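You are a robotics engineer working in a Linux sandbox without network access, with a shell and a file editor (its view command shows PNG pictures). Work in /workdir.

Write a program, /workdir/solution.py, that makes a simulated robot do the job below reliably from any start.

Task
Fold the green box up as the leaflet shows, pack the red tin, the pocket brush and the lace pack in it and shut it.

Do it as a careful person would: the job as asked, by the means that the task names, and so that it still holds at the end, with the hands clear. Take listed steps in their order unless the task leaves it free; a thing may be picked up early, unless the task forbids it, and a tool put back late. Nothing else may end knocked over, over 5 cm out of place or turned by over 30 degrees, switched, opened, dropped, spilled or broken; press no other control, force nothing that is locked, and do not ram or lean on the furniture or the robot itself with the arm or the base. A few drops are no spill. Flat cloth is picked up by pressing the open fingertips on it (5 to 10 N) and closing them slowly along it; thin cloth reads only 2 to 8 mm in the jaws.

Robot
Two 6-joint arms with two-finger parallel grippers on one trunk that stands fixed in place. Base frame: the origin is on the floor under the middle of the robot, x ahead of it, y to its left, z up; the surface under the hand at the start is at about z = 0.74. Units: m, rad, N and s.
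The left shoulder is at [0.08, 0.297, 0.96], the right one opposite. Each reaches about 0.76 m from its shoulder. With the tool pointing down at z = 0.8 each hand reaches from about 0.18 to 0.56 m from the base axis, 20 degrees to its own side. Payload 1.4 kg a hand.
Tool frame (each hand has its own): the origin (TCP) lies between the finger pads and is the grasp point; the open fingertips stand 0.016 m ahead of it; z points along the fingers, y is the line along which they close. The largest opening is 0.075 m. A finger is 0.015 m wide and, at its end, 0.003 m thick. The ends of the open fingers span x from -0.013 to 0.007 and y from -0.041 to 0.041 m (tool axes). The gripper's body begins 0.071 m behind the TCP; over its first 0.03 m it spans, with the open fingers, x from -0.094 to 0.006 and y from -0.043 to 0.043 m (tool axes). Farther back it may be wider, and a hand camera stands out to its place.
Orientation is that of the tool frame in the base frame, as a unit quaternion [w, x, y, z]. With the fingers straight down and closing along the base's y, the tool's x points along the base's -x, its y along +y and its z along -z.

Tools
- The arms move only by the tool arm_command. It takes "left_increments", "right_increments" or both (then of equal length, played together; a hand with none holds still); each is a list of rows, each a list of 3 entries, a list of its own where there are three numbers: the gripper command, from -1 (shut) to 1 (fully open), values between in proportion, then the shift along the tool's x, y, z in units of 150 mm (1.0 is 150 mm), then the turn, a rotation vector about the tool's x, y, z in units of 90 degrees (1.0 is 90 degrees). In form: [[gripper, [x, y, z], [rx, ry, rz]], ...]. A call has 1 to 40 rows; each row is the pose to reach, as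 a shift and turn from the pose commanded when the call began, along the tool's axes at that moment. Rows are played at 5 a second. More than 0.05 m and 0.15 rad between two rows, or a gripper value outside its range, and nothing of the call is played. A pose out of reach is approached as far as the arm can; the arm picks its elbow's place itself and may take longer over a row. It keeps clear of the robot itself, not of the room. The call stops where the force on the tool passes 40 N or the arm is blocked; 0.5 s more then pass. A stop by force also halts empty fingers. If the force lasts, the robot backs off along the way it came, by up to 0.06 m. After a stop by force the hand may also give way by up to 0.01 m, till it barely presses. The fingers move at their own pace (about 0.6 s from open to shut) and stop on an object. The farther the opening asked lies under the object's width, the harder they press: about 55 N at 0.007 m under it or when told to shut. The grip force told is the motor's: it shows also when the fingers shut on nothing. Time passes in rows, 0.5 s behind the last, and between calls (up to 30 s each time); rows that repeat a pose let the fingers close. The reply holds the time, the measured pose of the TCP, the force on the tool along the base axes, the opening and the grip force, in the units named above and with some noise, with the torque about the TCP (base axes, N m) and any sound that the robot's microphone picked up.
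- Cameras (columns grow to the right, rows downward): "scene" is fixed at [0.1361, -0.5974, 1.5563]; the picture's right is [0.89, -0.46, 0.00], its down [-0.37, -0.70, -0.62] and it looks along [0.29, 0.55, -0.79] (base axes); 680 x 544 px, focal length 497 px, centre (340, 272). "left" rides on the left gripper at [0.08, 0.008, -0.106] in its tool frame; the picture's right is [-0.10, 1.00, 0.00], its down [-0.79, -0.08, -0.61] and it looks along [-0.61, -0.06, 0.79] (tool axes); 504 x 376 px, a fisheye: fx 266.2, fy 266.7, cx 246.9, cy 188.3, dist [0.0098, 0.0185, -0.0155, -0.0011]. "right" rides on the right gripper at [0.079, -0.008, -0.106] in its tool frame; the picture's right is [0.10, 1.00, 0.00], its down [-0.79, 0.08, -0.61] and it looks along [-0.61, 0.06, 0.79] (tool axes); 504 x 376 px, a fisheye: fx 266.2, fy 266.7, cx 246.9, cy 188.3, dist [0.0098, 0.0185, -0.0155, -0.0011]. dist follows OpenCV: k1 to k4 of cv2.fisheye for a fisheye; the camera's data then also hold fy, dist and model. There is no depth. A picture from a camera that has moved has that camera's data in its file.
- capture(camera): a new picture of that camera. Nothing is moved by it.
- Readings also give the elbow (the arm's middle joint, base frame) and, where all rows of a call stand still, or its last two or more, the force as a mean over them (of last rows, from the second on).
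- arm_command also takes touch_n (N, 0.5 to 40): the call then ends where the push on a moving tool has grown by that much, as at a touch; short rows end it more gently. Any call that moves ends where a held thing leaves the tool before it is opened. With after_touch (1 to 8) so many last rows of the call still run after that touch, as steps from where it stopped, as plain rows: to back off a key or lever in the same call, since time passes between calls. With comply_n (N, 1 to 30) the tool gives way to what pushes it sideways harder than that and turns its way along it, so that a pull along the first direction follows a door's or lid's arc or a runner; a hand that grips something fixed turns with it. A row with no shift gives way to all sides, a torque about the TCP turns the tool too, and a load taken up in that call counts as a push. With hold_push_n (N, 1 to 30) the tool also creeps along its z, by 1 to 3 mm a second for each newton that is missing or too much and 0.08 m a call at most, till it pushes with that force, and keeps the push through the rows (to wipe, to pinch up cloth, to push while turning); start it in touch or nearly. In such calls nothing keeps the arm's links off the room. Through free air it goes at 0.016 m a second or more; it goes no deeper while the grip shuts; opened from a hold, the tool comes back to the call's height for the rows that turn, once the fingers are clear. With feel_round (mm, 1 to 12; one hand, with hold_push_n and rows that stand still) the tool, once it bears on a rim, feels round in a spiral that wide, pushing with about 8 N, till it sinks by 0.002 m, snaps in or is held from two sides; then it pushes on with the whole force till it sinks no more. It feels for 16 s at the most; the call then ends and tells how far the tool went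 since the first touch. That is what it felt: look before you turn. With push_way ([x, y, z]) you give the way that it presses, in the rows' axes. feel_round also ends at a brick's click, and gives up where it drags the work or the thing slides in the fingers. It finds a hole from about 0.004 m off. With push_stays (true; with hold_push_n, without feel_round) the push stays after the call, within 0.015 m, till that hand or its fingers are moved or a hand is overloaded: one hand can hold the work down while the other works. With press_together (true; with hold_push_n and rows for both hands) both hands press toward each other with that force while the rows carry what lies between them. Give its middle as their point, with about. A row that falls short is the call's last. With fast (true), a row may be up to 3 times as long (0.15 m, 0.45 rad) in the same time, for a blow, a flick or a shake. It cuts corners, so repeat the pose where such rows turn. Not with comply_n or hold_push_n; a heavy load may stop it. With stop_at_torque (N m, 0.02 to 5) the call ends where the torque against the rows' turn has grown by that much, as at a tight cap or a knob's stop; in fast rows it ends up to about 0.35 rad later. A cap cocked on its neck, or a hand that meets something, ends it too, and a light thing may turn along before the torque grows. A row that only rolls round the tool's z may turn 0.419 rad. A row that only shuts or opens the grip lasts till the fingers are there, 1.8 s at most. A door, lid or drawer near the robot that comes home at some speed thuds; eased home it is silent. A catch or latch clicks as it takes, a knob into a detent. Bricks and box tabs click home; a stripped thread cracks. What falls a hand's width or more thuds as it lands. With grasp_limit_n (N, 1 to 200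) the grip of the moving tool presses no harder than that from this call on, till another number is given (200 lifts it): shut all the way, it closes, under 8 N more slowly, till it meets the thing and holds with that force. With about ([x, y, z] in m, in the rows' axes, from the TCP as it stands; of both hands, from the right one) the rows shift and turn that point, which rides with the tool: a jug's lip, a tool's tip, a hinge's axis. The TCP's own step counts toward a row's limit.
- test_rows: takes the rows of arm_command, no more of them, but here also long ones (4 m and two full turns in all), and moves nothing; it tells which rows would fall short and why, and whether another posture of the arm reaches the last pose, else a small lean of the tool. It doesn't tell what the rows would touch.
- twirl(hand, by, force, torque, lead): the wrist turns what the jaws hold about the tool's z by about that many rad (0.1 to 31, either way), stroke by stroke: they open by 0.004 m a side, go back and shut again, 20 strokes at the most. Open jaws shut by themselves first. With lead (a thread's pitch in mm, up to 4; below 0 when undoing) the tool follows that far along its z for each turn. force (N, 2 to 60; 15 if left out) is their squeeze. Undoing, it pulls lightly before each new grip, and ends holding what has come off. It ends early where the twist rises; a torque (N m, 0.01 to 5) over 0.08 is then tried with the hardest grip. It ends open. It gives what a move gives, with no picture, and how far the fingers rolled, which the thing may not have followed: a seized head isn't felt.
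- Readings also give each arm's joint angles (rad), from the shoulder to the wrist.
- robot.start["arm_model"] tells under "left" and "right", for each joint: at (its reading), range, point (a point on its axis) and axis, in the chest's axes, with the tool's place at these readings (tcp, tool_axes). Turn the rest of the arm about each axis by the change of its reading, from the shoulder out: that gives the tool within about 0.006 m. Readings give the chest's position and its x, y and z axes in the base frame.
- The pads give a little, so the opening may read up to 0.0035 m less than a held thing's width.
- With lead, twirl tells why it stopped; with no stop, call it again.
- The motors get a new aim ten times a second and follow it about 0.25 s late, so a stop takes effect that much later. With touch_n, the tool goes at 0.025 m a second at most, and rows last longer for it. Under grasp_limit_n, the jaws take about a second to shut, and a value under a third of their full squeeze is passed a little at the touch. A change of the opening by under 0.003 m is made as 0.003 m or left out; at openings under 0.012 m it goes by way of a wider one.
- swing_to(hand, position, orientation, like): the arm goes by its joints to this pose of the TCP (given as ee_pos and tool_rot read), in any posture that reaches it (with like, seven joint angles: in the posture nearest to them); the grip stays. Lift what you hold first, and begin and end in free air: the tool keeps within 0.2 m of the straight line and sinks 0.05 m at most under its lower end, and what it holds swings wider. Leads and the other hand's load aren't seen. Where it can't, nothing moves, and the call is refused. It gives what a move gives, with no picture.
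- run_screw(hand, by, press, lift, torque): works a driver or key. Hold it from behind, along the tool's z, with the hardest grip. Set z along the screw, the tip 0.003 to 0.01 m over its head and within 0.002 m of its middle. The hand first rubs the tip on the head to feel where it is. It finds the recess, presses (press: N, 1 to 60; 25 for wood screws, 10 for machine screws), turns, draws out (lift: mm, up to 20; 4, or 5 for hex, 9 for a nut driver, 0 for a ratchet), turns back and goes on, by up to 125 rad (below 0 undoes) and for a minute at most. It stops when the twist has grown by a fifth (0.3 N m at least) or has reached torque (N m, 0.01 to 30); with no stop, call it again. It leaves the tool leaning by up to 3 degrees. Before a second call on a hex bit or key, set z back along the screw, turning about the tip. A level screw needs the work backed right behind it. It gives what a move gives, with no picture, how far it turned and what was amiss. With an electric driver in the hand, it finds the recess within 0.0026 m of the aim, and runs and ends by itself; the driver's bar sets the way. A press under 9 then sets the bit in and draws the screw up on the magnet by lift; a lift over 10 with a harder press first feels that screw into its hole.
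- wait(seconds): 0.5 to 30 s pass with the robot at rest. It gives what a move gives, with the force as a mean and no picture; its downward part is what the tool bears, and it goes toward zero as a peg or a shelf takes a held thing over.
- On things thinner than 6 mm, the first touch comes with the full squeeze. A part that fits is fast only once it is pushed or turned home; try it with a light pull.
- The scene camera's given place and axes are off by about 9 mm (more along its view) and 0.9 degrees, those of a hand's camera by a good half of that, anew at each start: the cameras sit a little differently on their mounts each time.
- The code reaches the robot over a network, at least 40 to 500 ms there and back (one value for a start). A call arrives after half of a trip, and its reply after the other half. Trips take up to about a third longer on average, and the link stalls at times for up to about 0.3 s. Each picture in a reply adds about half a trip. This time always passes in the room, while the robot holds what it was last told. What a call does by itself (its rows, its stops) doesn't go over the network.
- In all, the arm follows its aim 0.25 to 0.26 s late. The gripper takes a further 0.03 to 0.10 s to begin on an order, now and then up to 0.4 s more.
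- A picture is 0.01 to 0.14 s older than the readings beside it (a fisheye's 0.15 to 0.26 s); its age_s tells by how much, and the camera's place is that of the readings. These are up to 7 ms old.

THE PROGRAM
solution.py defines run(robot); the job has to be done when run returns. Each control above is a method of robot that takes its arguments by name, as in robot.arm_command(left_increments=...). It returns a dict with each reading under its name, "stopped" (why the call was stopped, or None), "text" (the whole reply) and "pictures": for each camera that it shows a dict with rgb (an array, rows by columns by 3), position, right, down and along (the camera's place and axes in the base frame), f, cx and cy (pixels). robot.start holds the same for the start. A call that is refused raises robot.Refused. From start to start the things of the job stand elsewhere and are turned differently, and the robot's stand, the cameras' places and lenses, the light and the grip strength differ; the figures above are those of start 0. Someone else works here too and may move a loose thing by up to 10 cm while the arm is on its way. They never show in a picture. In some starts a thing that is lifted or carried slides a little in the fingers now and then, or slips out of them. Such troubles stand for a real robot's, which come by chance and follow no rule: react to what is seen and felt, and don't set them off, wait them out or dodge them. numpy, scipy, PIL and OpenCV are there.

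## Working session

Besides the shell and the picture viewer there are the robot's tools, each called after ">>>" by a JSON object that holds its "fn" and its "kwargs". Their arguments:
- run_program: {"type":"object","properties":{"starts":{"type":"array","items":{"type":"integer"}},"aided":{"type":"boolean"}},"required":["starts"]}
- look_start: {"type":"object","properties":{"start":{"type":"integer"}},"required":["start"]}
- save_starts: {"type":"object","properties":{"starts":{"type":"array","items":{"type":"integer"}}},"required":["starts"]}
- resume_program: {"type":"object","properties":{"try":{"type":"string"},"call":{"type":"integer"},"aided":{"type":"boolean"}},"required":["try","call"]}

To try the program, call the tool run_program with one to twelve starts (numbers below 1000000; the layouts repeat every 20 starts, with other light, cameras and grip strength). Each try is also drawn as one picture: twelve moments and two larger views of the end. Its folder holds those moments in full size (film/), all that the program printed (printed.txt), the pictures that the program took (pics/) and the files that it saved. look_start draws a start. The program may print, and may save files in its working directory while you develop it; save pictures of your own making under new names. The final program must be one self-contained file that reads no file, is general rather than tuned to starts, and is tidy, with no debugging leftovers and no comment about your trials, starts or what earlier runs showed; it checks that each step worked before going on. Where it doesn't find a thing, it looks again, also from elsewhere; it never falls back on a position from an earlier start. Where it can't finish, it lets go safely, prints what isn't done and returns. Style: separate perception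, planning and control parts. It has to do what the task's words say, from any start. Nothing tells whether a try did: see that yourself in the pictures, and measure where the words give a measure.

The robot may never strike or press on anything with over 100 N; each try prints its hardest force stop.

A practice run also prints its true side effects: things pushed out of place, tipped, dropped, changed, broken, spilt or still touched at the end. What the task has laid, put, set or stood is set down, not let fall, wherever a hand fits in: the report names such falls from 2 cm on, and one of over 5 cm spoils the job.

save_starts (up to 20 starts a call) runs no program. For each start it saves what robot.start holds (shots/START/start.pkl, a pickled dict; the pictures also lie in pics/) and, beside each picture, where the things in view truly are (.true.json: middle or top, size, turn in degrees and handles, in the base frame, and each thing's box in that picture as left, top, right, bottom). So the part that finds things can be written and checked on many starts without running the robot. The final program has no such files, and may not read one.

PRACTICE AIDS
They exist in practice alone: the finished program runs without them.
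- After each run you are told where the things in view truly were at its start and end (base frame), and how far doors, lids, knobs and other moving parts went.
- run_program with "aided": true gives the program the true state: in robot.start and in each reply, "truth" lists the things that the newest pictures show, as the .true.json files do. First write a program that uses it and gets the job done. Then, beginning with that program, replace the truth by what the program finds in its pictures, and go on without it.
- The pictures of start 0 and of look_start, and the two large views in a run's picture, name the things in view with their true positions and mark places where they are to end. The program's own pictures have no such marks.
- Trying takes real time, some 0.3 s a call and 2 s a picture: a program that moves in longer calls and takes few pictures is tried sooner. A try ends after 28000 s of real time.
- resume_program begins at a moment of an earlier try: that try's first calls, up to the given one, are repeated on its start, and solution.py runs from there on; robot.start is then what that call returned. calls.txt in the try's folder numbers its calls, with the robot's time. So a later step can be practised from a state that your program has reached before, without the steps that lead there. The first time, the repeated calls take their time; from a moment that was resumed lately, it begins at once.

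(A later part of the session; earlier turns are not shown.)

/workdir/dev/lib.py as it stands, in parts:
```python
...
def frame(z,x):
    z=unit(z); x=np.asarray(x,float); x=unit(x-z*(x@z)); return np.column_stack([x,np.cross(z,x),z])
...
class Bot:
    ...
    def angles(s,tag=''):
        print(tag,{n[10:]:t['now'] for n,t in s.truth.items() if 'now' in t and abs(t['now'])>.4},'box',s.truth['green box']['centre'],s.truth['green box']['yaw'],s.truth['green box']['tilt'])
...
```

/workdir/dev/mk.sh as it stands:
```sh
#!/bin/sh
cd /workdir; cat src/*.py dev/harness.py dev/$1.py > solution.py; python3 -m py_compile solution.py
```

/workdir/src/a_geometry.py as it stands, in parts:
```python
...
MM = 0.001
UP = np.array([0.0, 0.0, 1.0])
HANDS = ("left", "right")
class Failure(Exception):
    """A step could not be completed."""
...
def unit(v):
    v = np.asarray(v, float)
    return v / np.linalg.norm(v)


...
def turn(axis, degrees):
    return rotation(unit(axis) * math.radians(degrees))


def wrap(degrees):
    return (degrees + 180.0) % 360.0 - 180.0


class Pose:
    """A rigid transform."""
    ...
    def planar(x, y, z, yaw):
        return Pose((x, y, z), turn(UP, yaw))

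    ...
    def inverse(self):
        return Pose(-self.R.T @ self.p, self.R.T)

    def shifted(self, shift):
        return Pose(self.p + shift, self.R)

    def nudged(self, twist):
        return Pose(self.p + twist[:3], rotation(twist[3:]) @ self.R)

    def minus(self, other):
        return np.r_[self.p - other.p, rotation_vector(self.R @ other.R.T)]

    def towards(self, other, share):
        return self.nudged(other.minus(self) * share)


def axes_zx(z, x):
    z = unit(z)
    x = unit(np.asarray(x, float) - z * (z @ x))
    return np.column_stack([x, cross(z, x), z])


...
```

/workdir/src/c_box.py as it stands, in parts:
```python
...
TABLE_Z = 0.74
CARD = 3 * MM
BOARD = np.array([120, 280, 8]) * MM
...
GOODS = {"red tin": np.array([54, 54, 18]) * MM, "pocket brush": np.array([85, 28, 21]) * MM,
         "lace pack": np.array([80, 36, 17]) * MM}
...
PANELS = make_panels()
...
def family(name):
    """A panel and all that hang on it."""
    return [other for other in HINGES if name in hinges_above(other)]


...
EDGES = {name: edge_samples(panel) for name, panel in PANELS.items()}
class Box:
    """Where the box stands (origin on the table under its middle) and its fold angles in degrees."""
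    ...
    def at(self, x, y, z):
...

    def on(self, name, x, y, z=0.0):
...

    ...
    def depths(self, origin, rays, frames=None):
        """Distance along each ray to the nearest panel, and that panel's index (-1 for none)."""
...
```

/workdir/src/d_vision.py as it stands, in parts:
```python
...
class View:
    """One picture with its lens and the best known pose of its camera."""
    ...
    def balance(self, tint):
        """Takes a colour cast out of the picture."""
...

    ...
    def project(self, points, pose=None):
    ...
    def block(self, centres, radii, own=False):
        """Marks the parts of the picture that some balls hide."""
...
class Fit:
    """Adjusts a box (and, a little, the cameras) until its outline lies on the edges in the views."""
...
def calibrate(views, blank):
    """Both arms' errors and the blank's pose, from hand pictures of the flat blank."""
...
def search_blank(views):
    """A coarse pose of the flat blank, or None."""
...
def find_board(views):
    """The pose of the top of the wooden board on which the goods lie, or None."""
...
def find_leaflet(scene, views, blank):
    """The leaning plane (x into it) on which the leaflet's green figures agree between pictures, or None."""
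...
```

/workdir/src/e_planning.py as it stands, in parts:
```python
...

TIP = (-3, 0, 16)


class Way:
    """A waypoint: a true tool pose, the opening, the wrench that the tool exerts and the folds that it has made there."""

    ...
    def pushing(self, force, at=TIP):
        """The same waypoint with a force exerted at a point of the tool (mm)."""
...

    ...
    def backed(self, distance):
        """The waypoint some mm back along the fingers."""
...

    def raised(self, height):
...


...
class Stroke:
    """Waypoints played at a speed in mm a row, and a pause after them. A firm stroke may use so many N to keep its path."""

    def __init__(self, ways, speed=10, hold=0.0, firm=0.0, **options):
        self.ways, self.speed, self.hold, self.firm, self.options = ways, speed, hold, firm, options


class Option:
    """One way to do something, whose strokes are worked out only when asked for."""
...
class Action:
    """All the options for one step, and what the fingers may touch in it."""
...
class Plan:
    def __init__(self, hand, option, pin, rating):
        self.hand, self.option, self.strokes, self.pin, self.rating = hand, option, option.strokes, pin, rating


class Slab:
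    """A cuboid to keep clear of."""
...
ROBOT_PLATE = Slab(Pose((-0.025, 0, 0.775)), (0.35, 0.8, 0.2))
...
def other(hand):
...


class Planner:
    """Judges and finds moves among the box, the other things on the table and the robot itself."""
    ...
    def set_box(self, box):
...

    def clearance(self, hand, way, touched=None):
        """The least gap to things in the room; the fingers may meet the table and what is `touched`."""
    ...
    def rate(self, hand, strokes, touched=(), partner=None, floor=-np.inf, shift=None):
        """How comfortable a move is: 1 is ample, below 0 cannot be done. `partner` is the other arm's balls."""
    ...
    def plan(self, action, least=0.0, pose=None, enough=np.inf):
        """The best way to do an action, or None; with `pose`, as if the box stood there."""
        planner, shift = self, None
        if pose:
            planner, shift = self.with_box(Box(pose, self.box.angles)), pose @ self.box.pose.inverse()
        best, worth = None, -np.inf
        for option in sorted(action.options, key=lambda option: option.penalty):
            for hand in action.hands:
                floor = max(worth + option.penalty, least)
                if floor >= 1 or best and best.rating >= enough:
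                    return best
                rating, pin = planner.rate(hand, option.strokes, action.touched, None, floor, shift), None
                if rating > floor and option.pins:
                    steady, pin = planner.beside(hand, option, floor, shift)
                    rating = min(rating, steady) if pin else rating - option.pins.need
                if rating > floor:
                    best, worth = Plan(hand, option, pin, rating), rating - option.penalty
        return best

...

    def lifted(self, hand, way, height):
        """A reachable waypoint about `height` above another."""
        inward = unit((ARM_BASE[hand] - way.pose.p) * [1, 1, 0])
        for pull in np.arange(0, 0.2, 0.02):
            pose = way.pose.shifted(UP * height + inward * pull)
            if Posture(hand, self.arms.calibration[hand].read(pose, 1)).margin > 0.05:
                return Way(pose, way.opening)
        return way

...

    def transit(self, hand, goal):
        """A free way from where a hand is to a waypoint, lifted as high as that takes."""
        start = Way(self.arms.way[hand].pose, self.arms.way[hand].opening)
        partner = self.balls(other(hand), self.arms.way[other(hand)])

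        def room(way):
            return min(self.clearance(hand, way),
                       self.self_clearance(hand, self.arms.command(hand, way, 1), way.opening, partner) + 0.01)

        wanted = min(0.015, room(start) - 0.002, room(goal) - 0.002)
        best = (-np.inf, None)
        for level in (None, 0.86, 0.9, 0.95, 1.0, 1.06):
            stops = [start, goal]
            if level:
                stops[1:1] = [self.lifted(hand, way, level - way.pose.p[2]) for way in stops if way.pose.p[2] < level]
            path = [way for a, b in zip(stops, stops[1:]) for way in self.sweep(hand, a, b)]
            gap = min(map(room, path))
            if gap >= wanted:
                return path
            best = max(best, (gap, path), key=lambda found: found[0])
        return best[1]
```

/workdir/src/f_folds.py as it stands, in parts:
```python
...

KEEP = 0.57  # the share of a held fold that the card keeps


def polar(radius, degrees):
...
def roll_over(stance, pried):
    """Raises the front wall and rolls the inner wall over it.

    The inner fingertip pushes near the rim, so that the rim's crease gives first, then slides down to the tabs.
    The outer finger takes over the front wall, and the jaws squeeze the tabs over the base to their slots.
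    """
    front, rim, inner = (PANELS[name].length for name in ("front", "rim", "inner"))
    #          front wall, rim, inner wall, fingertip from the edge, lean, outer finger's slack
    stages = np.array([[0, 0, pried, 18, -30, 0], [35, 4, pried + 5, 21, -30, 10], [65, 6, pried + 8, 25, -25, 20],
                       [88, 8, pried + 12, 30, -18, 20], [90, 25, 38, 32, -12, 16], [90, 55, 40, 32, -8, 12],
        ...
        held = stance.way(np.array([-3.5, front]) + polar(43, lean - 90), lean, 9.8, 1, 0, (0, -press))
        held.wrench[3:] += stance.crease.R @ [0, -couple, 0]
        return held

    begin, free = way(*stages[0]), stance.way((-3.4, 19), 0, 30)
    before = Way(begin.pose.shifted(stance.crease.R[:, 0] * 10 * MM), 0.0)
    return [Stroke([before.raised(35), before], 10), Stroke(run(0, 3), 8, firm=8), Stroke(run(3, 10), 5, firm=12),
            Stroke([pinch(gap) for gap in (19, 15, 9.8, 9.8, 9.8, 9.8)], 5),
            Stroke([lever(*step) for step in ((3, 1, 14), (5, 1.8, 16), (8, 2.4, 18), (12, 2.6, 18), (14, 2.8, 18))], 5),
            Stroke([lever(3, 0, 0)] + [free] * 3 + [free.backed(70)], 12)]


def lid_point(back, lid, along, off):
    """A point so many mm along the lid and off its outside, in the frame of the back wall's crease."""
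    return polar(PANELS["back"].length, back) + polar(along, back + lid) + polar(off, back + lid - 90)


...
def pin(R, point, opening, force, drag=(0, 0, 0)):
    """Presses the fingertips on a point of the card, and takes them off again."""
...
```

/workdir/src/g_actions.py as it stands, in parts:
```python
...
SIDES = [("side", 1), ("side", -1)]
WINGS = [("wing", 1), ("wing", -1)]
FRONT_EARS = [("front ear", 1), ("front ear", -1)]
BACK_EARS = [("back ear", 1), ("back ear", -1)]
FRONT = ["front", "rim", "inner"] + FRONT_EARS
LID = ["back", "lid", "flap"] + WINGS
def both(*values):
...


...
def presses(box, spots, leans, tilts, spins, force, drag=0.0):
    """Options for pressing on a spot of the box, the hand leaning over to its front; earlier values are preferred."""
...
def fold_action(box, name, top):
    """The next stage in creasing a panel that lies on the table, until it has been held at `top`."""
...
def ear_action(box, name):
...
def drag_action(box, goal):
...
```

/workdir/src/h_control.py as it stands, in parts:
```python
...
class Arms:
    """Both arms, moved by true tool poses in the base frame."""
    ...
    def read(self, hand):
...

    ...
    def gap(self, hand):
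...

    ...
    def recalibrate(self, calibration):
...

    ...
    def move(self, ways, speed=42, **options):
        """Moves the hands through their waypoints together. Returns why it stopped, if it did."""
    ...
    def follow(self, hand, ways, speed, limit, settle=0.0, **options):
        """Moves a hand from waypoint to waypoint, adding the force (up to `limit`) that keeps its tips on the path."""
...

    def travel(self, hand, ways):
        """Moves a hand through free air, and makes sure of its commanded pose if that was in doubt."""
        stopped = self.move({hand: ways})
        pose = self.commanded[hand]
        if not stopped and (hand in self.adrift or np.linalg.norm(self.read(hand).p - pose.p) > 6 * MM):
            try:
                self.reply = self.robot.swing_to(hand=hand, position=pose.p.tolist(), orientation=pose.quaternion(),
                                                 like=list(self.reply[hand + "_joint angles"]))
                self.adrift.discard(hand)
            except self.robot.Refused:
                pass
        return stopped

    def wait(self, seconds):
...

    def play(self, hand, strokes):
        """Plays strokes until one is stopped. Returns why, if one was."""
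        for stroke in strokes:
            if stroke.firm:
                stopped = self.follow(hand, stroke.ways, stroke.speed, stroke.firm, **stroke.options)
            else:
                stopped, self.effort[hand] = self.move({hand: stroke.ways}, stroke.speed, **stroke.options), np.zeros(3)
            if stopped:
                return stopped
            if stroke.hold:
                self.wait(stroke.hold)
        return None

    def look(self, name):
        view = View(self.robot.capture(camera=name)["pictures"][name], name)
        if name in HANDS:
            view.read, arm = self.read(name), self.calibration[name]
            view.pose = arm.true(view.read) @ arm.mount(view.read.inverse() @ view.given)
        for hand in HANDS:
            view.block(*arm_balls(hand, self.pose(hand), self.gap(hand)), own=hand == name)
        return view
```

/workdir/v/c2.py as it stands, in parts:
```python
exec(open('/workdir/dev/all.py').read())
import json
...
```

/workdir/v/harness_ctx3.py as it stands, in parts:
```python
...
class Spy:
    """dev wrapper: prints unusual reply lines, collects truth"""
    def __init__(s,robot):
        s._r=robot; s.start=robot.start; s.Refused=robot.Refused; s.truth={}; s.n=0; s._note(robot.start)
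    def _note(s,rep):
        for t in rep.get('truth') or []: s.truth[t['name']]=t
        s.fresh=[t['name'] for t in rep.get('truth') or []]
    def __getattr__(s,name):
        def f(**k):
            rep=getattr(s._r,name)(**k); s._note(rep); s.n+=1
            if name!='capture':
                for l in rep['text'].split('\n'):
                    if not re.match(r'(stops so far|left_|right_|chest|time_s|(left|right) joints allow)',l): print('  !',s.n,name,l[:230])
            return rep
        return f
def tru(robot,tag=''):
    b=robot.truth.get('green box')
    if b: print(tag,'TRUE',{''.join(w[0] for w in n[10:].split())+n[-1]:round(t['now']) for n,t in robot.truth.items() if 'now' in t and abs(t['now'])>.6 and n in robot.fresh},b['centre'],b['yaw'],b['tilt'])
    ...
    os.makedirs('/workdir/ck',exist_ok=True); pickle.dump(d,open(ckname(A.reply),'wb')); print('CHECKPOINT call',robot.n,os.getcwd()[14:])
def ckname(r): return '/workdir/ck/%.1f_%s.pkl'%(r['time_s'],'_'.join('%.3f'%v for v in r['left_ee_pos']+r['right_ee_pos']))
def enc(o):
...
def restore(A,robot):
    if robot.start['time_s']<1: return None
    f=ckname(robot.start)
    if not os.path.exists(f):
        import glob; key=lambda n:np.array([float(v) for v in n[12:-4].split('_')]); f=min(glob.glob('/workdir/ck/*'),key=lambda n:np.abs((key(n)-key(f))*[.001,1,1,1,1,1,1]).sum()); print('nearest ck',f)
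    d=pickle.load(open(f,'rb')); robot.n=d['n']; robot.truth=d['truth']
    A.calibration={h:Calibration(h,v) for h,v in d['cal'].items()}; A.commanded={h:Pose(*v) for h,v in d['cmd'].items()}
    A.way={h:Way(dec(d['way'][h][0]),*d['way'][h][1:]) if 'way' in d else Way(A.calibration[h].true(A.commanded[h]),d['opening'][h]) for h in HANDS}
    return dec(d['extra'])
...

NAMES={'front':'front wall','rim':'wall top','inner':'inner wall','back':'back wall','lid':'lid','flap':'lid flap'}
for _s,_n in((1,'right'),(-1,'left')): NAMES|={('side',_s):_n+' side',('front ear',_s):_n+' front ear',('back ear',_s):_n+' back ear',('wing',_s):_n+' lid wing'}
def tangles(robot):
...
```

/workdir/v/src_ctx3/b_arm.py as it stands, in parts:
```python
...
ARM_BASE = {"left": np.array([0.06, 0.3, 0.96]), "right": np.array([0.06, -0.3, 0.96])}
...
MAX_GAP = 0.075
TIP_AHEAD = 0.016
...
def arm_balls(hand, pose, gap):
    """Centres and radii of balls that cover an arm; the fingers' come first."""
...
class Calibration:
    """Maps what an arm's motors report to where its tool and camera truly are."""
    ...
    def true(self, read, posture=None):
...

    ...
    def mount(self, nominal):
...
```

```bash
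cd /workdir && python3 - <<'E'
s=open('src/e_planning.py').read()
s=s.replace('''TIP = (-3, 0, 16)
''','''TIP = (-3, 0, 16)
DOWN = axes_zx(-UP, (-1, 0, 0))
HAND_CAMERA, SIGHT_LINE = np.array([0.08, 0.0, -0.106]), unit([-0.37, 0.0, 0.93])
TABLE_BEGINS = 0.265
''')
s=s.replace('''    def __init__(self, ways, speed=10, hold=0.0, firm=0.0, **options):
        self.ways, self.speed, self.hold, self.firm, self.options = ways, speed, hold, firm, options
''','''    def __init__(self, ways, speed=10, hold=0.0, firm=0.0, until_click=False, **options):
        self.ways, self.speed, self.hold, self.firm = ways, speed, hold, firm
        self.until_click, self.options = until_click, options
''')
s=s.replace('''    def __init__(self, hand, option, pin, rating):
        self.hand, self.option, self.strokes, self.pin, self.rating = hand, option, option.strokes, pin, rating
''','''    """The chosen option, with the hand that does it and the other hand's pin."""

    def __init__(self, action, hand, option, pin, rating):
        self.action, self.hand, self.option, self.strokes, self.pin = action, hand, option, option.strokes, pin
        self.rating, self.worth = rating, rating - option.penalty
''')
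s=s.replace("best, worth = Plan(hand, option, pin, rating), rating - option.penalty","best, worth = Plan(action, hand, option, pin, rating), rating - option.penalty")
s=s.replace('''    def lifted(self, hand, way, height):''','''    def elbow_room(self, pose):
        """The least gap between the card and what else stands about, were the box at a pose."""
        frames = Box(pose, self.box.angles).frames()
        points = np.vstack([frame(EDGES[name][0][::3]) for name, frame in frames.items()])
        return min(slab.distance(points).min() for slab in [ROBOT_PLATE, *self.slabs.values()])

    def places(self, station):
        """Places on the table to which the box can slide freely, those nearest to a station first."""
        def remoteness(place):
            return np.linalg.norm(place * [0.0015, 0.001, 0.003])

        here = self.box.pose
        corners = np.array([[x, y, 0] for x in (-88, 88) for y in (-82, 82, 215 if self.box.angles["back"] < 10 else 0)]) * MM
        wanted = min(0.008, self.elbow_room(here) - 0.003)
        changes = np.array(list(itertools.product(range(-45, 76, 15), range(-390, 391, 30), range(-40, 41, 8))), float)
        for dx, dy, yaw in sorted(changes, key=remoteness):
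            pose = station.nudged(np.array([dx * MM, dy * MM, 0, 0, 0, math.radians(yaw)]))
            if (abs(pose.p[1]) < 0.3 and pose(corners)[:, 0].min() > TABLE_BEGINS and self.elbow_room(pose) > 0.01
                    and all(self.elbow_room(here.towards(pose, share)) > wanted for share in (0.2, 0.4, 0.6, 0.8))):
                yield pose

    def viewpoint(self, hand, target, bearing, lean=0.0, pitch=0.0, distance=0.29):
        """A waypoint from which a hand's camera, facing a bearing, sees a point clear of the fingers; or None."""
        heading = math.degrees(math.atan2(*(target - ARM_BASE[hand])[1::-1]))
        for more in (0, 12, 24, 36, 48):
            R = (turn(UP, heading) @ turn((1, 0, 0), lean) @ turn((0, 1, 0), -pitch - more)
                 @ turn(UP, bearing - heading) @ DOWN)
            way = Way(Pose(target - R @ (HAND_CAMERA + distance * SIGHT_LINE), R), MAX_GAP)
            if self.rate(hand, [Stroke([way])], floor=0.6) > 0.6 and self.clearance(hand, way) > 0.03:
                return way
        return None

    def lifted(self, hand, way, height):''')
s=s.replace('''    def transit(self, hand, goal):
        """A free way from where a hand is to a waypoint, lifted as high as that takes."""''','''    def transit(self, hand, goal, margin=0.015):
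        """A free way from where a hand is to a waypoint, lifted as high as that takes."""''')
s=s.replace("wanted = min(0.015, room(start) - 0.002, room(goal) - 0.002)","wanted = min(margin, room(start) - 0.002, room(goal) - 0.002)")
open('src/e_planning.py','w').write(s)

s=open('src/f_folds.py').read()
s=s.replace("(12, 2.6, 18), (14, 2.8, 18))], 5),","(12, 2.6, 18), (14, 2.8, 18))], 5,\n                   until_click=True),")
s=s.rstrip('\n')+'''


def grip_on(item, R):
    """The tool pose whose pads lie over the middle of an item, the fingertips just clear of what it rests on."""
    pad, half = np.array([-5, 0, 8]) * MM, item.half[1]
    lowest = min((R @ (np.array([x * MM, y, TIP_AHEAD]) - pad))[2] for x in (-13, 7) for y in (-half, half))
    return Pose(item.pose.p + UP * (3 * MM - item.half[2] - lowest) - R @ pad, R)


def pick(item, R):
    around = Way(grip_on(item, R), min(2 * item.half[1] + 26 * MM, MAX_GAP))
    held = Way(around.pose, 2 * item.half[1] - 12 * MM)
    return [Stroke([around.backed(20).raised(30), around.backed(20), around], 8),
            Stroke([held] * 7, grasp_limit_n=GOODS_SQUEEZE), Stroke([held.raised(20), held.backed(20).raised(30)], 10)]


def put(pose, width):
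    held, free = Way(pose, width - 12 * MM), Way(pose, width + 8 * MM)
    return [Stroke([held.backed(40).raised(45), held.backed(20).raised(10), held.raised(8)], 10),
            Stroke([held, held.pushing(-UP * 2)], 4), Stroke([free] * 4, grasp_limit_n=200),
            Stroke([free.backed(20), free.backed(40).raised(45)], 10)]


def rake(item, R, way, distance):
    """Draws an item some way nearer with the fingertips behind it."""
    reach = abs(way @ item.pose.R[:, :2]) @ item.half[:2]
    first, last = (place(R, item.pose.p + way * along + UP * (5 * MM - item.half[2]), 0) for along in (-reach - 14 * MM, distance - reach))
    return [Stroke([first.backed(15).raised(35), first], 8), Stroke([last], 6), Stroke([last.backed(15).raised(35)], 8)]


'''
s=s.replace("KEEP = 0.57  # the share of a held fold that the card keeps\n","KEEP = 0.57  # the share of a held fold that the card keeps\nGOODS_SQUEEZE = 9.0\n")
open('src/f_folds.py','w').write(s)

s=open('src/g_actions.py').read()
s=s.rstrip('\n')+'''


def item_yaws(name):
    return range(0, 360, 30 if name == "red tin" else 180)


def pick_action(name, item):
    def make(yaw, tilt, lean):
        spun = Slab(item.pose @ Pose(R=turn(UP, yaw)), 2 * item.half)
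        return pick(spun, spun.pose.R @ turn((1, 0, 0), lean) @ turn((0, 1, 0), tilt) @ DOWN)

    return Action("pick", [Option(abs(tilt) / 150 + abs(lean) / 50, make, yaw, tilt, lean)
                           for yaw, tilt, lean in itertools.product(item_yaws(name), both(0, 12, 24, 34), both(0, 8))],
                  [name, "board"])


def rake_action(name, item, hand, distance):
    inward = unit((ARM_BASE[hand] - item.pose.p) * [1, 1, 0])
    way = item.pose.R[:, 1] * np.sign(item.pose.R[:, 1] @ inward)
    way = way if way @ inward > 0.6 else inward
    return Action("rake", [Option(tilt / 150, rake, item, axes_zx(-UP * math.cos(math.radians(tilt)) - inward * math.sin(
        math.radians(tilt)), way), way, distance) for tilt in (10, 20, 28, 36, 44)], [name, "board"], [hand])


def put_action(box, name, hand, grip):
    """`grip` is the item's pose in the tool's frame. The flat goods lie on the robot's side of the box, the tin beyond."""
    near, size = -np.sign(box.pose.R[0, 0]), GOODS[name]
    x, y = {"red tin": (-45, 6), "pocket brush": (30, 34), "lace pack": (30, -19)}[name]

    def make(yaw, dx, dy, lean):
        tipped = turn((1, 0, 0), lean)
        lift = CARD + size[2] / 2 + size[1] / 2 * abs(tipped[2, 1])
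        pose = box.pose @ Pose(((x + dx) * near * MM, (y + dy) * MM, lift), turn(UP, yaw) @ tipped)
        return put(pose @ grip.inverse(), size[1])

    shifts = [(0, 0), (0, -16), (0, 16)] if name == "red tin" else [(0, 0), (-4, 3)]
    return Action("put", [Option(math.hypot(*shift) / 200 + abs(lean) / 60, make, yaw, *shift, lean)
                          for yaw, shift, lean in itertools.product(item_yaws(name), shifts, both(0, 8, 15))],
                  ["base", name], [hand])


'''
open('src/g_actions.py','w').write(s)

s=open('src/h_control.py').read()
s=s.replace('''            if stroke.firm:
                stopped = self.follow(hand, stroke.ways, stroke.speed, stroke.firm, **stroke.options)
            else:
''','''            if stroke.firm:
                stopped = self.follow(hand, stroke.ways, stroke.speed, stroke.firm, **stroke.options)
            elif stroke.until_click:
                stopped = self.click_home(hand, stroke.ways, stroke.speed)
            else:
''')
s=s.replace('''    def travel(self, hand, ways):''','''    def click_home(self, hand, ways, speed):
        """Moves a hand from waypoint to waypoint until both tabs have clicked."""
        for way in ways:
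            stopped = None if self.clicks >= 2 else self.move({hand: [way, way]}, speed)
            if stopped:
                return stopped
        return None

    def let_go(self, hand):
        """Eases a hand off whatever it holds or presses."""
        here = Way(self.pose(hand), min(self.gap(hand) + 0.02, MAX_GAP))
        self.move({hand: [here, here, here.backed(30), here.backed(40).raised(30)]}, 12, grasp_limit_n=200)

    def travel(self, hand, ways):''')
i=s.index('    def look(self, name):')
s=s[:i].rstrip('\n')+'''


class Cameras:
    """Takes pictures, with what is known of each camera's place and colour cast."""

    def __init__(self, arms):
        self.arms, self.tints, self.scene = arms, {}, None

    def view(self, name, picture):
        view, arms = View(picture, name, self.tints.get(name)), self.arms
        if name in HANDS:
            view.read = arms.read(name)
        self.place(view)
        for hand in HANDS:
            view.block(*arm_balls(hand, arms.pose(hand), arms.gap(hand)), own=hand == name)
        return view

    def place(self, view):
        if view.name in HANDS:
            arm = self.arms.calibration[view.name]
            view.pose = arm.true(view.read) @ arm.mount(view.read.inverse() @ view.given)
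        if self.scene:
            view.pose, view.doubt = (view.pose, (MM, 0.004)) if view.name in HANDS else (self.scene, (MM, 0.001))

    def look(self, name):
        return self.view(name, self.arms.robot.capture(camera=name)["pictures"][name])


'''
open('src/h_control.py','w').write(s)
E
cat > src/i_job.py <<'E'
# =============================================================================
# The job
# =============================================================================

# Where the box is best worked on (x, y, yaw) with its lid to the right; mirrored if the lid lies to the left.
WALL_STATION, FRONT_STATION, LID_STATION = (0.375, -0.19, 195), (0.37, -0.10, 168), (0.39, -0.10, 178)
PARKED = {"left": Pose((0.22, 0.46, 0.99), turn(UP, 40) @ DOWN), "right": Pose((0.17, -0.53, 0.99), turn(UP, -55) @ DOWN)}
COMFORT = 0.5


class Job:
    def __init__(self, robot):
        self.arms = Arms(robot)
        self.cameras, self.planner = Cameras(self.arms), Planner(self.arms)
        self.station, self.board = WALL_STATION, None

    @property
    def box(self):
        return self.planner.box

    # ----- moving about

    def go(self, hand, way, margin=0.015):
        for _ in range(3):
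            if not self.arms.travel(hand, self.planner.transit(hand, way, margin)):
                return
        raise Failure("the %s hand's way is blocked" % hand)

    def park(self, *hands):
        for hand in hands:
            if np.linalg.norm(self.arms.pose(hand).p - PARKED[hand].p) > 0.04:
                self.go(hand, Way(PARKED[hand], MAX_GAP))

    def look_from(self, hand, target, bearing, **stance):
        way = self.planner.viewpoint(hand, target, bearing, **stance)
        if way is None:
            return []
        self.park(other(hand))
        self.go(hand, way)
        self.arms.move({hand: [way]})
        return [self.cameras.look(hand)]

    # ----- finding things

    def survey(self):
        """Finds the blank, calibrates both arms and the scene camera on it, and maps what stands near."""
        first = [self.cameras.view(name, picture) for name, picture in self.arms.robot.start["pictures"].items()]
        self.planner.set_box(search_blank(first) or Box(Pose((0, 0, 0))))
        self.park(*HANDS)
        scene = self.cameras.look("scene")
        blank = search_blank([scene]) or search_blank(first + [scene])
        if blank is None:
            raise Failure("the flat box is nowhere to be seen")
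        self.planner.set_box(blank)
        views = [view for hand in HANDS for view in self.circle(hand)]
        for hand in HANDS:
            self.cameras.tints[hand] = np.median([view.tint for view in views if view.name == hand], axis=0)
        for view in views:
            view.balance(self.cameras.tints[view.name])
        calibration, blank, _ = calibrate(views, blank)
        self.arms.recalibrate(calibration)
        self.planner.set_box(blank)
        self.cameras.scene = Fit([scene], blank, 1e-5, reaches=(24, 16, 10, 6, 4, 3)).views[0].pose
        self.cameras.tints["scene"] = scene.tint
        for view in views + [scene]:
            self.cameras.place(view)
        self.map_table(scene, views)

    def circle(self, hand):
        """Pictures of the blank in many postures of one arm."""
        spots = sorted((self.box.at(0, y, 0) for y in (-110, 0, 130, 220)), key=lambda spot: np.linalg.norm(spot - ARM_BASE[hand]))
        views = []
        for k, (roll, lean, pitch, distance) in enumerate(((-80, -15, 0, 0.27), (-70, 12, 15, 0.22), (0, 20, 20, 0.3),
                                                           (5, -15, 0, 0.23), (75, -20, 10, 0.3), (80, 15, 0, 0.24))):
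            for spot in spots[k % 3::-1]:
                heading = math.degrees(math.atan2(*(spot - ARM_BASE[hand])[1::-1]))
                seen = self.look_from(hand, spot, heading + roll, lean=lean, pitch=pitch, distance=distance)
                views += seen
                if seen:
                    break
        return views

    def map_table(self, scene, views):
        self.board, leaflet = find_board([scene] + views), find_leaflet(scene, views, self.box)
        if self.board:
            self.planner.slabs["goods"] = Slab(self.board.shifted(UP * 7 * MM), BOARD + [0, 0, 22 * MM])
        if leaflet:
            self.planner.slabs["leaflet"] = Slab(leaflet @ Pose((0.045, 0, 0.15)), (0.1, 1.0, 0.42))

    def observe(self, hand, hinges, expected=None):
        """Looks at the box, from more sides if need be, until its model fits the pictures."""
        expected = expected or self.box
        self.planner.set_box(expected)
        target = np.mean([expected.at(0, 0, 20)] + [expected.crease(name).p for name in hinges[:2]], axis=0)
        ahead, views = wrap(2 * expected.pose.yaw()) / 2, []
        for eye, bearing in ((hand, 0), (hand, 60), (hand, -60), (other(hand), 0), (other(hand), -60), (other(hand), 60)):
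            seen = self.look_from(eye, target, ahead + bearing)
            views += seen + ([self.cameras.look("scene")] if seen and not views else [])
            box = self.track(views, expected, hinges) if seen else None
            if box:
                self.planner.set_box(box)
                return
        raise Failure("the box cannot be made out")

    # ----- doing one step

    def perform(self, plan):
        """Carries out a plan. Returns False if the box was no longer where the plan has it."""
        hand, helper, strokes = plan.hand, other(plan.hand), plan.strokes
        self.park(hand if plan.pin else helper)
        first, approach = (helper, plan.pin) if plan.pin else (hand, strokes)
        self.go(first, approach[0].ways[0])
        if not self.in_place(first):
            return False
        stopped, pinned = None, len(strokes)
        if plan.pin:
            stopped, pinned = self.arms.play(helper, plan.pin[:2]), plan.option.pins.during.stop or pinned
            self.go(hand, strokes[0].ways[0])
        stopped = stopped or self.arms.play(hand, strokes[:pinned])
        if plan.pin:
            self.arms.play(helper, plan.pin[2:])
        if stopped or self.arms.play(hand, strokes[pinned:]):
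            self.arms.let_go(hand)
        return True

    def slide(self, goal):
        """Slides the box to a pose by one of its standing sides, in stages if need be."""
        for _ in range(5):
            if np.linalg.norm(goal.minus(self.box.pose) * [1, 1, 0, 0, 0, 0.15]) < 0.014:
                return
            stages = [self.box.pose.towards(goal, share) for share in (1.0, 0.6, 0.35, 0.2)]
            plans = ((stage, self.planner.plan(drag_action(self.box, stage), 0.25)) for stage in stages)
            stage, plan = next((found for found in plans if found[1]), (None, None))
            if plan is None:
                return
            self.observe(plan.hand, SIDES, Box(stage, self.box.angles) if self.perform(plan) else None)

    def station_pose(self):
        x, y, yaw = self.station
        return Pose.planar(x, y, TABLE_Z, yaw) if self.box.pose.R[0, 0] < 0 else Pose.planar(x, -y, TABLE_Z, 180 - yaw)

    def move_to(self, station):
        self.station = station
        self.slide(next(self.planner.places(self.station_pose()), self.box.pose))

    def prepare(self, make, avoid=()):
        """Plans an action, first sliding the box to a better place for it if that is needed and possible."""
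        def fresh():
            action = make(self.box)
            for index in avoid:
                action.options[index % len(action.options)].penalty += 0.3
            return action

        for _ in range(2):
            action = fresh()
            plan = self.planner.plan(action, 0.05)
            best, goal = plan.worth + 0.1 if plan else -np.inf, None
            if best >= COMFORT + 0.1 or all(self.box.angles[name] < 60 for name in SIDES):
                break
            for pose in itertools.islice(self.planner.places(self.station_pose()), 0, 400, 3):
                there = self.planner.plan(action, max(best, 0.2), pose, enough=0.85)
                if there and there.worth > best:
                    best, goal = there.worth, pose
                if best >= COMFORT + 0.2:
                    break
            if goal is None:
                break
            self.slide(goal)
        else:
            plan = self.planner.plan(fresh(), 0.05)
        if plan is None:
            raise Failure("neither hand can reach to %s" % action.name)
        return plan

    def work(self, what, done, make, hinges, tries=4):
        """Repeats an action, differently if it did not help, until it has had its effect."""
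        failed = {}
        for _ in range(tries):
            if done():
                return
            before = self.box.angles[hinges[0]]
            plan = self.prepare(make, failed.get(make(self.box).name, ()))
            performed = self.perform(plan)
            self.observe(plan.hand, hinges)
            if performed and self.box.angles[hinges[0]] < before + 4:
                failed.setdefault(plan.action.name, []).append(plan.action.options.index(plan.option))
        if not done():
            raise Failure("%s: it stands at %.0f degrees" % (what, self.box.angles[hinges[0]]))

    def crease(self, name, top, least):
        self.work("folding the " + title(name), lambda: self.box.angles[name] >= least,
                  lambda box: fold_action(box, name, top), family(name), 8)

    # ----- the steps

    def raise_sides(self):
        def ease(name):
            plan = self.planner.plan(fold_action(self.box, name, 150))
            return plan.worth if plan else -1

        first, second = sorted(SIDES, key=ease, reverse=True)
        self.crease(first, 150, 62)
        self.move_to(WALL_STATION)
        self.crease(second, 150, 86)
        self.crease(first, 150, 86)

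    def turn_ears(self):
        for name in BACK_EARS + FRONT_EARS:
            self.work("turning in the " + title(name), lambda: self.box.angles[name] >= 74,
                      lambda box: ear_action(box, name), [name, PANELS[name].parent])

    def roll_front(self):
        self.crease("inner", 50, 14)
        self.move_to(FRONT_STATION)
        self.work("rolling the front wall over", lambda: self.box.angles["rim"] + self.box.angles["inner"] > 165,
                  roll_action, ["inner", "rim", "front"] + FRONT_EARS)
        plan = self.prepare(seat_action)
        self.perform(plan)
        self.observe(plan.hand, FRONT)

    def crease_lid(self):
        self.move_to(LID_STATION)
        self.crease("flap", 125, 62)
        for name in WINGS:
            self.crease(name, 156, 88)

    def raise_back(self):
        self.work("lifting the lid", lambda: self.box.angles["back"] >= 11, lift_action, LID[:3] + BACK_EARS)
        self.work("raising the back wall", lambda: self.box.angles["back"] >= 30, raise_action, LID[:3] + BACK_EARS)

    def pack(self):
        self.planner.slabs.pop("goods", None)
        if self.board:
            self.planner.slabs["board"] = Slab(self.board.shifted(-UP * BOARD[2] / 2), BOARD)
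        for name in GOODS:
            self.pack_item(name)

    def packed(self, name):
        x, y, z = self.box.pose.inverse()(self.planner.slabs[name].pose.p) / MM
        return abs(x) < 80 and abs(y) < 72 and z < 40

    def plan_transfer(self, name):
        """The best pair of a grip on an item and a way to set it down in the box with that grip."""
        item, action, best = self.planner.slabs[name], pick_action(name, self.planner.slabs[name]), (-np.inf, None, None)
        for option in sorted(action.options, key=lambda option: option.penalty):
            taking = self.planner.plan(Action("pick", [option], action.touched), max(best[0] + option.penalty, 0.15))
            if taking:
                grip = taking.strokes[1].ways[0].pose.inverse() @ item.pose
                setting = self.planner.plan(put_action(self.box, name, taking.hand, grip), 0.05)
                worth = min(taking.worth, setting.worth if setting else -1)
                if worth > best[0]:
                    best = (worth, taking, grip)
        return best

    def holding(self, hand, name):
        return abs(self.arms.gap(hand) - GOODS[name][1] + 2 * MM) < 6 * MM

    def pack_item(self, name):
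        for _ in range(7):
            self.find_goods(name)
            if self.packed(name):
                return
            item = self.planner.slabs[name]
            worth, taking, grip = self.plan_transfer(name)
            if taking is None:
                hand = min(HANDS, key=lambda hand: np.linalg.norm(item.pose.p - ARM_BASE[hand]))
                beyond = np.linalg.norm((item.pose.p - ARM_BASE[hand])[:2]) - 0.535
                taking = self.planner.plan(rake_action(name, item, hand, max(beyond, 0.02)), 0.05)
                if taking is None:
                    raise Failure("the %s is out of reach" % name)
            elif worth < 0.1:
                self.prepare(lambda box: put_action(box, name, taking.hand, grip))
            hand = taking.hand
            self.park(other(hand))
            self.go(hand, taking.strokes[0].ways[0])
            if not self.still_there(hand, name):
                continue
            if self.arms.play(hand, taking.strokes) or grip and not self.set_down(hand, name, grip):
                self.arms.let_go(hand)
        raise Failure("the %s does not get into the box" % name)

    def set_down(self, hand, name, grip):
        del self.planner.slabs[name]
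        setting = self.planner.plan(put_action(self.box, name, hand, grip), -0.2)
        if not setting or not self.holding(hand, name):
            return False
        self.go(hand, setting.strokes[0].ways[0], 0.04)
        if not self.holding(hand, name):
            return False
        self.planner.slabs[name] = Slab(setting.strokes[1].ways[0].pose @ grip, GOODS[name])
        return not self.arms.play(hand, setting.strokes)

    def shut(self):
        self.work("shutting the lid", lambda: self.box.angles["lid"] + self.box.angles["back"] > 174, shut_action,
                  ["lid", "back", "flap"], 3)


def title(name):
    return name if isinstance(name, str) else name[0]


def run(robot):
    job = Job(robot)
    steps = [("finding the box", job.survey), ("sides up", job.raise_sides), ("ears in", job.turn_ears),
             ("front wall", job.roll_front), ("flap and wings", job.crease_lid), ("back wall", job.raise_back),
             ("packing", job.pack), ("shutting", job.shut)]
    for count, (_, step) in enumerate(steps):
        try:
            step()
        except (Failure, robot.Refused) as trouble:
            print("Stopped: %s. Not done: %s." % (trouble, ", ".join(name for name, _ in steps[count:])))
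            break
    job.park(*HANDS)


E
cat > dev/harness.py <<'E'

import pickle, os, re, sys, time, glob
np.set_printoptions(precision=1,suppress=True,linewidth=200)
class Spy:
    """dev wrapper: prints unusual reply lines, collects truth"""
    def __init__(s,robot):
        s._r=robot; s.start=robot.start; s.Refused=robot.Refused; s.truth={}; s.n=0; s._note(robot.start)
    def _note(s,rep):
        for t in rep.get('truth') or []: s.truth[t['name']]=t
        s.fresh=[t['name'] for t in rep.get('truth') or []]
    def __getattr__(s,name):
        def f(**k):
            rep=getattr(s._r,name)(**k); s._note(rep); s.n+=1
            if name!='capture':
                for l in rep['text'].split('\n'):
                    if not re.match(r'(stops so far|left_|right_|chest|time_s|(left|right) joints allow)',l): log('  !',s.n,name,l[:200])
            return rep
        return f
def log(*a):
    with open('log.txt','a') as f: print(*a,file=f)
def ckname(r): return '/workdir/ck/%.1f_%s.pkl'%(r['time_s'],'_'.join('%.3f'%v for v in r['left_ee_pos']+r['right_ee_pos']))
def enc(o):
    if isinstance(o,Pose): return ('Pose',o.p,o.R)
    if isinstance(o,Box): return ('Box',enc(o.pose),o.angles)
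    if isinstance(o,Slab): return ('Slab',enc(o.pose),o.half*2)
    if isinstance(o,dict): return {k:enc(v) for k,v in o.items()}
    if isinstance(o,list): return [enc(v) for v in o]
    return o
def dec(o):
    if isinstance(o,tuple) and isinstance(o[0],str) and o[0] in('Pose','Box','Slab'): return Pose(o[1],o[2]) if o[0]=='Pose' else {'Box':Box,'Slab':Slab}[o[0]](dec(o[1]),o[2])
    if isinstance(o,dict): return {k:dec(v) for k,v in o.items()}
    if isinstance(o,list): return [dec(v) for v in o]
    return o
def overlay(view,box,name=None):
    im=np.ascontiguousarray(view.rgb[...,::-1]).copy(); im=cv2.resize(im,None,fx=1.5,fy=1.5)
    im[cv2.resize(view.blocked,None,fx=1.5,fy=1.5)>.5,0]+=40
    for n,f in box.frames().items():
        P=f(EDGES[n][0]); uv=view.project(P); d=np.linalg.norm(P-view.pose.p,axis=1); vis=box.depths(view.pose.p,(P-view.pose.p)/d[:,None])[0]>d-.005
        for u,v in zip(uv,vis):
            if v and abs(u).max()<2000: cv2.circle(im,(int((u[0]*1.5+.25)*16),int((u[1]*1.5+.25)*16)),16,(0,0,255),-1,shift=4)
    if name: cv2.imwrite(name,im)
    return im
NAMES={'front':'front wall','rim':'wall top','inner':'inner wall','back':'back wall','lid':'lid','flap':'lid flap'}
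for _s,_n in((1,'right'),(-1,'left')): NAMES|={('side',_s):_n+' side',('front ear',_s):_n+' front ear',('back ear',_s):_n+' back ear',('wing',_s):_n+' lid wing'}
def tangles(robot):
    out={k:robot.truth['green box '+n]['now'] for k,n in NAMES.items() if 'green box '+n in robot.truth}
    for n,t in robot.truth.items():
        if 'flap' in n and 'now' in t: out['flap']=t['now']
    return out
def short(n): return n[:2] if isinstance(n,str) else ''.join(w[0] for w in n[0].split())+'+-'[n[1]<0]
def astr(a,ref=None): return ' '.join('%s%.0f'%(short(k),v) for k,v in a.items() if abs(v-(ref[k] if ref else 0))>1.5)
def pstr(p): return '(%.0f,%.0f,%.0f)'%(p.p[0]*1000,p.p[1]*1000,p.yaw()%360)
def encview(v): return {a:enc(b) if a!='blocked' else np.packbits(b>.5) for a,b in v.__dict__.items() if a in('name','given','pose','focal','centre','lens','doubt','read','blocked','tint')}|{'png':cv2.imencode('.png',v.rgb)[1]}
def decview(d):
    v=View.__new__(View); v.__dict__.update(dec(d)); v.rgb=cv2.imdecode(d['png'],1); v.blocked=np.unpackbits(d['blocked']).reshape(v.rgb.shape[:2]).astype(np.float32); v.balance(v.tint); return v
def load(f):
    d=pickle.load(open(f,'rb')); vs=d.pop('views'); return dec(d)|{'views':[decview(v) for v in vs]}
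STEPS='survey raise_sides turn_ears roll_front crease_lid raise_back pack shut'.split()
class Dev(Job):
    """logging, checkpoints and dumps"""
    def __init__(s,robot):
        s.robot=Spy(robot); super().__init__(s.robot); s.step=0; s.off=np.zeros(6); s.count=0; s.tag=''
    def save(s):
        A=s.arms; A.wait(.5)
        d=dict(cal={h:c.values for h,c in A.calibration.items()},cmd=enc(A.commanded),way={h:(enc(w.pose),w.opening,w.wrench) for h,w in A.way.items()},n=s.robot.n,truth=s.robot.truth,
               own=enc({k:v for k,v in s.__dict__.items() if k not in('robot','arms','cameras','planner')}),box=enc(s.box),slabs=enc(s.planner.slabs),tints=s.cameras.tints,scene=enc(s.cameras.scene),clicks=A.clicks)
        pickle.dump(d,open(ckname(A.reply),'wb')); return s.robot.n
    def restore(s,f=None):
        A=s.arms
        if f is None:
            if s.robot.start['time_s']<1: return
            f=ckname(s.robot.start)
            if not os.path.exists(f):
                key=lambda n:np.array([float(v) for v in n[12:-4].split('_')]); f=min(glob.glob('/workdir/ck/*'),key=lambda n:np.abs((key(n)-key(f))*[.001,1,1,1,1,1,1]).sum()); print('nearest ck',f)
        d=pickle.load(open(f,'rb')); s.robot.n=d['n']; s.robot.truth=d['truth']; A.clicks=d['clicks']
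        A.calibration={h:Calibration(h,v) for h,v in d['cal'].items()}; A.commanded=dec(d['cmd']); A.way={h:Way(dec(w[0]),*w[1:]) for h,w in d['way'].items()}
        s.__dict__.update(dec(d['own'])); s.planner.set_box(dec(d['box'])); s.planner.slabs=dec(d['slabs']); s.cameras.tints=d['tints']; s.cameras.scene=dec(d['scene'])
    def dump(s,kind,views,**k):
        s.count+=1; pickle.dump(enc(dict(tag=s.tag,true=tangles(s.robot),truth=s.robot.truth,off=s.off,slabs=s.planner.slabs,board=s.board)|k)|dict(views=[encview(v) for v in views]),open('%s%03d.pkl'%(kind,s.count),'wb'))
    def true_pose(s):
        tb=s.robot.truth['green box']; return Pose.planar(*tb['centre'][:2],.74,tb['yaw'])
    def map_table(s,scene,views):
        if 'green box' in s.robot.truth: s.off=s.box.pose.minus(s.true_pose())
        s.dump('sur',[scene]+views,box=s.box); super().map_table(scene,views); L=s.planner.slabs.get('leaflet')
        log('survey',len(views),'box',pstr(s.box.pose),'off',s.off*[1e3,1e3,1e3,57,57,57],'board',s.board and pstr(s.board),'leaflet',L and pstr(L.pose@Pose((-.045,0,-.15))))
    def perform(s,plan):
        a=plan.option.arguments; s.tag='%s %s r%.2f p%.2f#%d%s'%(plan.action.name,plan.hand[0],plan.rating,plan.option.penalty,plan.action.options.index(plan.option),' pin' if plan.pin else '')
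        return super().perform(plan)
    def observe(s,hand,hinges,expected=None):
        old=s.box; super().observe(hand,hinges,expected); d=(expected or old).pose.inverse()@s.box.pose; tb=s.robot.truth.get('green box',{})
        log('%d t%.0f o%d %s: %s | at %s d %s %.1f%s'%(s.save(),s.arms.reply['time_s'],s.count,s.tag,astr(s.box.angles,old.angles),pstr(s.box.pose),d.p[:2]*1000,d.yaw(),' TILT %s'%tb['tilt'] if tb.get('tilt',0)>1 else '')); s.tag=''
class Aided(Dev):
    def track(s,views,expected,hinges):
        if len(views)<3: return None
        f=Fit(views,Box(s.true_pose().nudged(s.off),expected.angles|tangles(s.robot)),.004); s.dump('obs',views,box=expected,hinges=hinges,fit=f.box); return f.box
    def in_place(s,hand):
        v=s.cameras.look(hand); s.dump('app',[v],box=s.box); e=s.true_pose().nudged(s.off).minus(s.box.pose)
        if np.linalg.norm(e[:2])>.008: log('MOVED',e*1000); return False
        return True
    def true_item(s,name):
        t=s.robot.truth[name]; return Slab(Pose.planar(*(t['centre']+s.off[:3]),t['yaw']),GOODS[name])
    def find_goods(s,name):
        target=s.planner.slabs[name].pose.p if name in s.planner.slabs else s.board.p
        views=s.look_from('left',target,math.degrees(math.atan2(*(target-ARM_BASE['left'])[1::-1])))+[s.cameras.look('scene')]
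        for n in GOODS:
            if n in s.robot.truth: s.planner.slabs[n]=s.true_item(n)
        s.dump('goo',views,box=s.box); log(s.save(),'goods',name,s.box.pose.inverse()(s.planner.slabs[name].pose.p)*1000,s.robot.truth[name]['tilt'])
    def still_there(s,hand,name):
        v=s.cameras.look(hand); s.dump('gap',[v],box=s.box); return np.linalg.norm(s.true_item(name).pose.p-s.planner.slabs[name].pose.p)<.004
    def plan_transfer(s,name):
        r=super().plan_transfer(name); log('transfer %.2f'%r[0],r[1] and r[1].option.arguments); return r
def drive(J,last='shut'):
    J.restore()
    try:
        while J.step<=STEPS.index(last):
            getattr(J,STEPS[J.step])(); J.step+=1; log(J.save(),'DONE',STEPS[J.step-1],'t%.0f'%J.arms.reply['time_s'],astr(tangles(J.robot)))
    except Failure as e: log('FAILED',e); print('FAILED',STEPS[J.step],e)
    J.park(*HANDS); J.cameras.look('scene'); print('END',astr(tangles(J.robot)))
E
cat > dev/x1.py <<'E'
def run(robot): drive(Aided(robot))
E
cat > dev/all.py <<'E'
import glob
for f in sorted(glob.glob('/workdir/src/*.py'))+['/workdir/dev/harness.py']: exec(compile(open(f).read(),f,'exec'))
def offline(ck=None,cls=None,start=9):
    class R: start=None; Refused=Exception
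    R.start=pickle.load(open('/workdir/shots/%d/start.pkl'%start,'rb')); J=(cls or Aided)(R())
    if ck is not None: J.restore(max(glob.glob('/workdir/ck/%s*'%ck),key=os.path.getmtime))
    return J
E
mkdir -p v/ck_old && mv ck/* v/ck_old/; sh dev/mk.sh x1
cat > v/c3.py <<'E'
exec(open('/workdir/dev/all.py').read())
J=offline(); P=J.planner
lid={SIDES[0]:88,SIDES[1]:88}|{n:84 for n in FRONT_EARS+BACK_EARS}|dict(front=90,rim=90,inner=90,flap=70,back=42)|{w:92 for w in WINGS}
P.set_box(Box(Pose.planar(.39,-.10,.74,178),lid))
for s,G in {0:((.521,.194,31),(.478,.267,31),(.437,.335,31)),8:((.542,.251,74),(.624,.228,74),(.701,.206,74)),17:((.671,.175,103),(.588,.155,103),(.51,.137,103)),19:((.386,.136,92),(.301,.133,92),(.221,.131,92)),14:((.261,.217,63),(.337,.178,63),(.408,.142,63))}.items():
    P.slabs={n:Slab(Pose.planar(x,y,.748+GOODS[n][2]/2,w),GOODS[n]) for n,(x,y,w) in zip(GOODS,G)}
    for n in GOODS:
        t=time.time(); w,tk,grip=Job.plan_transfer(J,n); o=''
        if tk:
            pp=P.plan(put_action(P.box,n,tk.hand,grip),-.2); o='%s pick %.2f %s put %s'%(tk.hand,tk.rating,tk.option.arguments,pp and ('%.2f'%pp.rating,pp.option.arguments))
            if pp: P.slabs[n]=Slab(pp.strokes[1].ways[0].pose@grip,GOODS[n])
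        else:
            it=P.slabs[n]; r=P.plan(rake_action(n,it,'left',np.linalg.norm((it.pose.p-ARM_BASE['left'])[:2])-.535),.05); o='rake %s'%(r and (r.rating,r.option.penalty*150),)
        print(s,n,'%.2f'%w,o,'%.0fs'%(time.time()-t))
E
python3 v/c3.py
```

```text
0 red tin 0.84 left pick 1.00 (0, -24, 0) put ('1.00', (180, 0, 0, -8)) 2s
0 pocket brush 0.87 left pick 1.00 (0, -12, 0) put ('1.00', (180, 0, 0, -8)) 0s
0 lace pack 0.51 left pick 1.00 (0, -12, -8) put ('0.64', (180, 0, 0, 8)) 1s
8 red tin 0.84 left pick 1.00 (0, -24, 0) put ('1.00', (180, 0, 0, -8)) 2s
8 pocket brush -inf rake (1.0, 36.0) 0s
8 lace pack -inf rake None 0s
17 red tin 0.11 left pick 0.50 (270, -34, -8) put ('1.00', (270, 0, 0, 8)) 1s
17 pocket brush 0.68 left pick 1.00 (180, -24, 8) put ('1.00', (0, 0, 0, 15)) 0s
17 lace pack 0.49 left pick 1.00 (180, -12, 8) put ('0.62', (0, 0, 0, 8)) 1s
19 red tin 0.84 right pick 1.00 (0, -24, 0) put ('1.00', (180, 0, 0, 0)) 2s
19 pocket brush 0.87 right pick 1.00 (0, -12, 0) put ('1.00', (180, 0, 0, -8)) 0s
19 lace pack 0.51 left pick 0.79 (180, -12, -8) put ('0.64', (0, 0, 0, -8)) 1s
14 red tin 0.84 left pick 1.00 (0, 0, 8) put ('1.00', (30, 0, 0, 8)) 2s
14 pocket brush 0.87 left pick 1.00 (0, -12, 0) put ('1.00', (180, 0, 0, -8)) 0s
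14 lace pack 0.51 left pick 1.00 (0, -12, -8) put ('0.64', (180, 0, 0, 8)) 2s
```

```bash
cd /workdir && python3 - <<'E'
s=open('src/f_folds.py').read()
i=s.index('def rake(')
s=s[:i]+'''def rake(item, way, distance, tilt, spin):
    """Draws an item some way nearer with the fingertips hooked behind it."""
    R = axes_zx(-UP - way * math.tan(math.radians(tilt)), way) @ turn(UP, spin)
    corner, hook = (7, 0, 16) if spin == 0 else TIP, 8 * MM
    behind = abs(way @ item.pose.R[:, :2]) @ item.half[:2] + hook * math.tan(math.radians(tilt + (spin != 0) * 12))
    first, last = (place(R, item.pose.p + way * (along - behind) + UP * (item.half[2] - hook), 0, corner)
                   for along in (-8 * MM, distance))
    return [Stroke([first.raised(25).backed(15), first.raised(14), first], 8), Stroke([last], 6),
            Stroke([last.raised(14), last.raised(25).backed(15)], 8)]


'''
open('src/f_folds.py','w').write(s)
s=open('src/g_actions.py').read()
i=s.index('    return Action("rake"'); j=s.index('def put_action')
s=s[:i]+'''    return Action("rake", [Option(tilt / 150 + abs(spin) / 900, rake, item, way, distance, tilt, spin)
                           for tilt, spin in itertools.product((10, 20, 28, 36, 44, 52), both(0, 90))], [name, "board"], [hand])


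'''+s[j:]
open('src/g_actions.py','w').write(s)
E
cat > v/c4.py <<'E'
exec(open('/workdir/dev/all.py').read())
J=offline(); P=J.planner; P.set_box(Box(Pose.planar(.39,-.10,.74,178))); n='lace pack'
for x,y,w in((.701,.206,74),(.658,.132,61),(.619,.152,91),(.74,.2,80)):
    it=Slab(Pose.planar(x,y,.7565,w),GOODS[n]); P.slabs={n:it,'board':Slab(Pose.planar(x-.08,y,.744,w),BOARD)}
    a=rake_action(n,it,'left',np.linalg.norm((it.pose.p-ARM_BASE['left'])[:2])-.535)
    print(' '.join('%d/%d:%.1f'%(*o.arguments[-2:],r) for o in a.options if (r:=P.rate('left',o.strokes,a.touched))>-.3))
E
python3 v/c4.py
```

```text
36/90:0.0 44/90:1.0 44/-90:0.5 52/0:0.6 52/90:1.0 52/-90:1.0
28/90:0.0 36/90:1.0 36/-90:0.3 44/0:0.5 44/90:1.0 44/-90:1.0 52/0:0.7 52/90:1.0 52/-90:1.0
20/-90:0.5 28/90:0.8 28/-90:0.9 36/0:0.9 36/90:1.0 36/-90:1.0 44/0:1.0 44/90:1.0 44/-90:1.0 52/0:0.7 52/90:1.0 52/-90:1.0
52/90:-0.0 52/-90:-0.2
```

```bash
cd /workdir && sh dev/mk.sh x1
```

```text
(no output)
```

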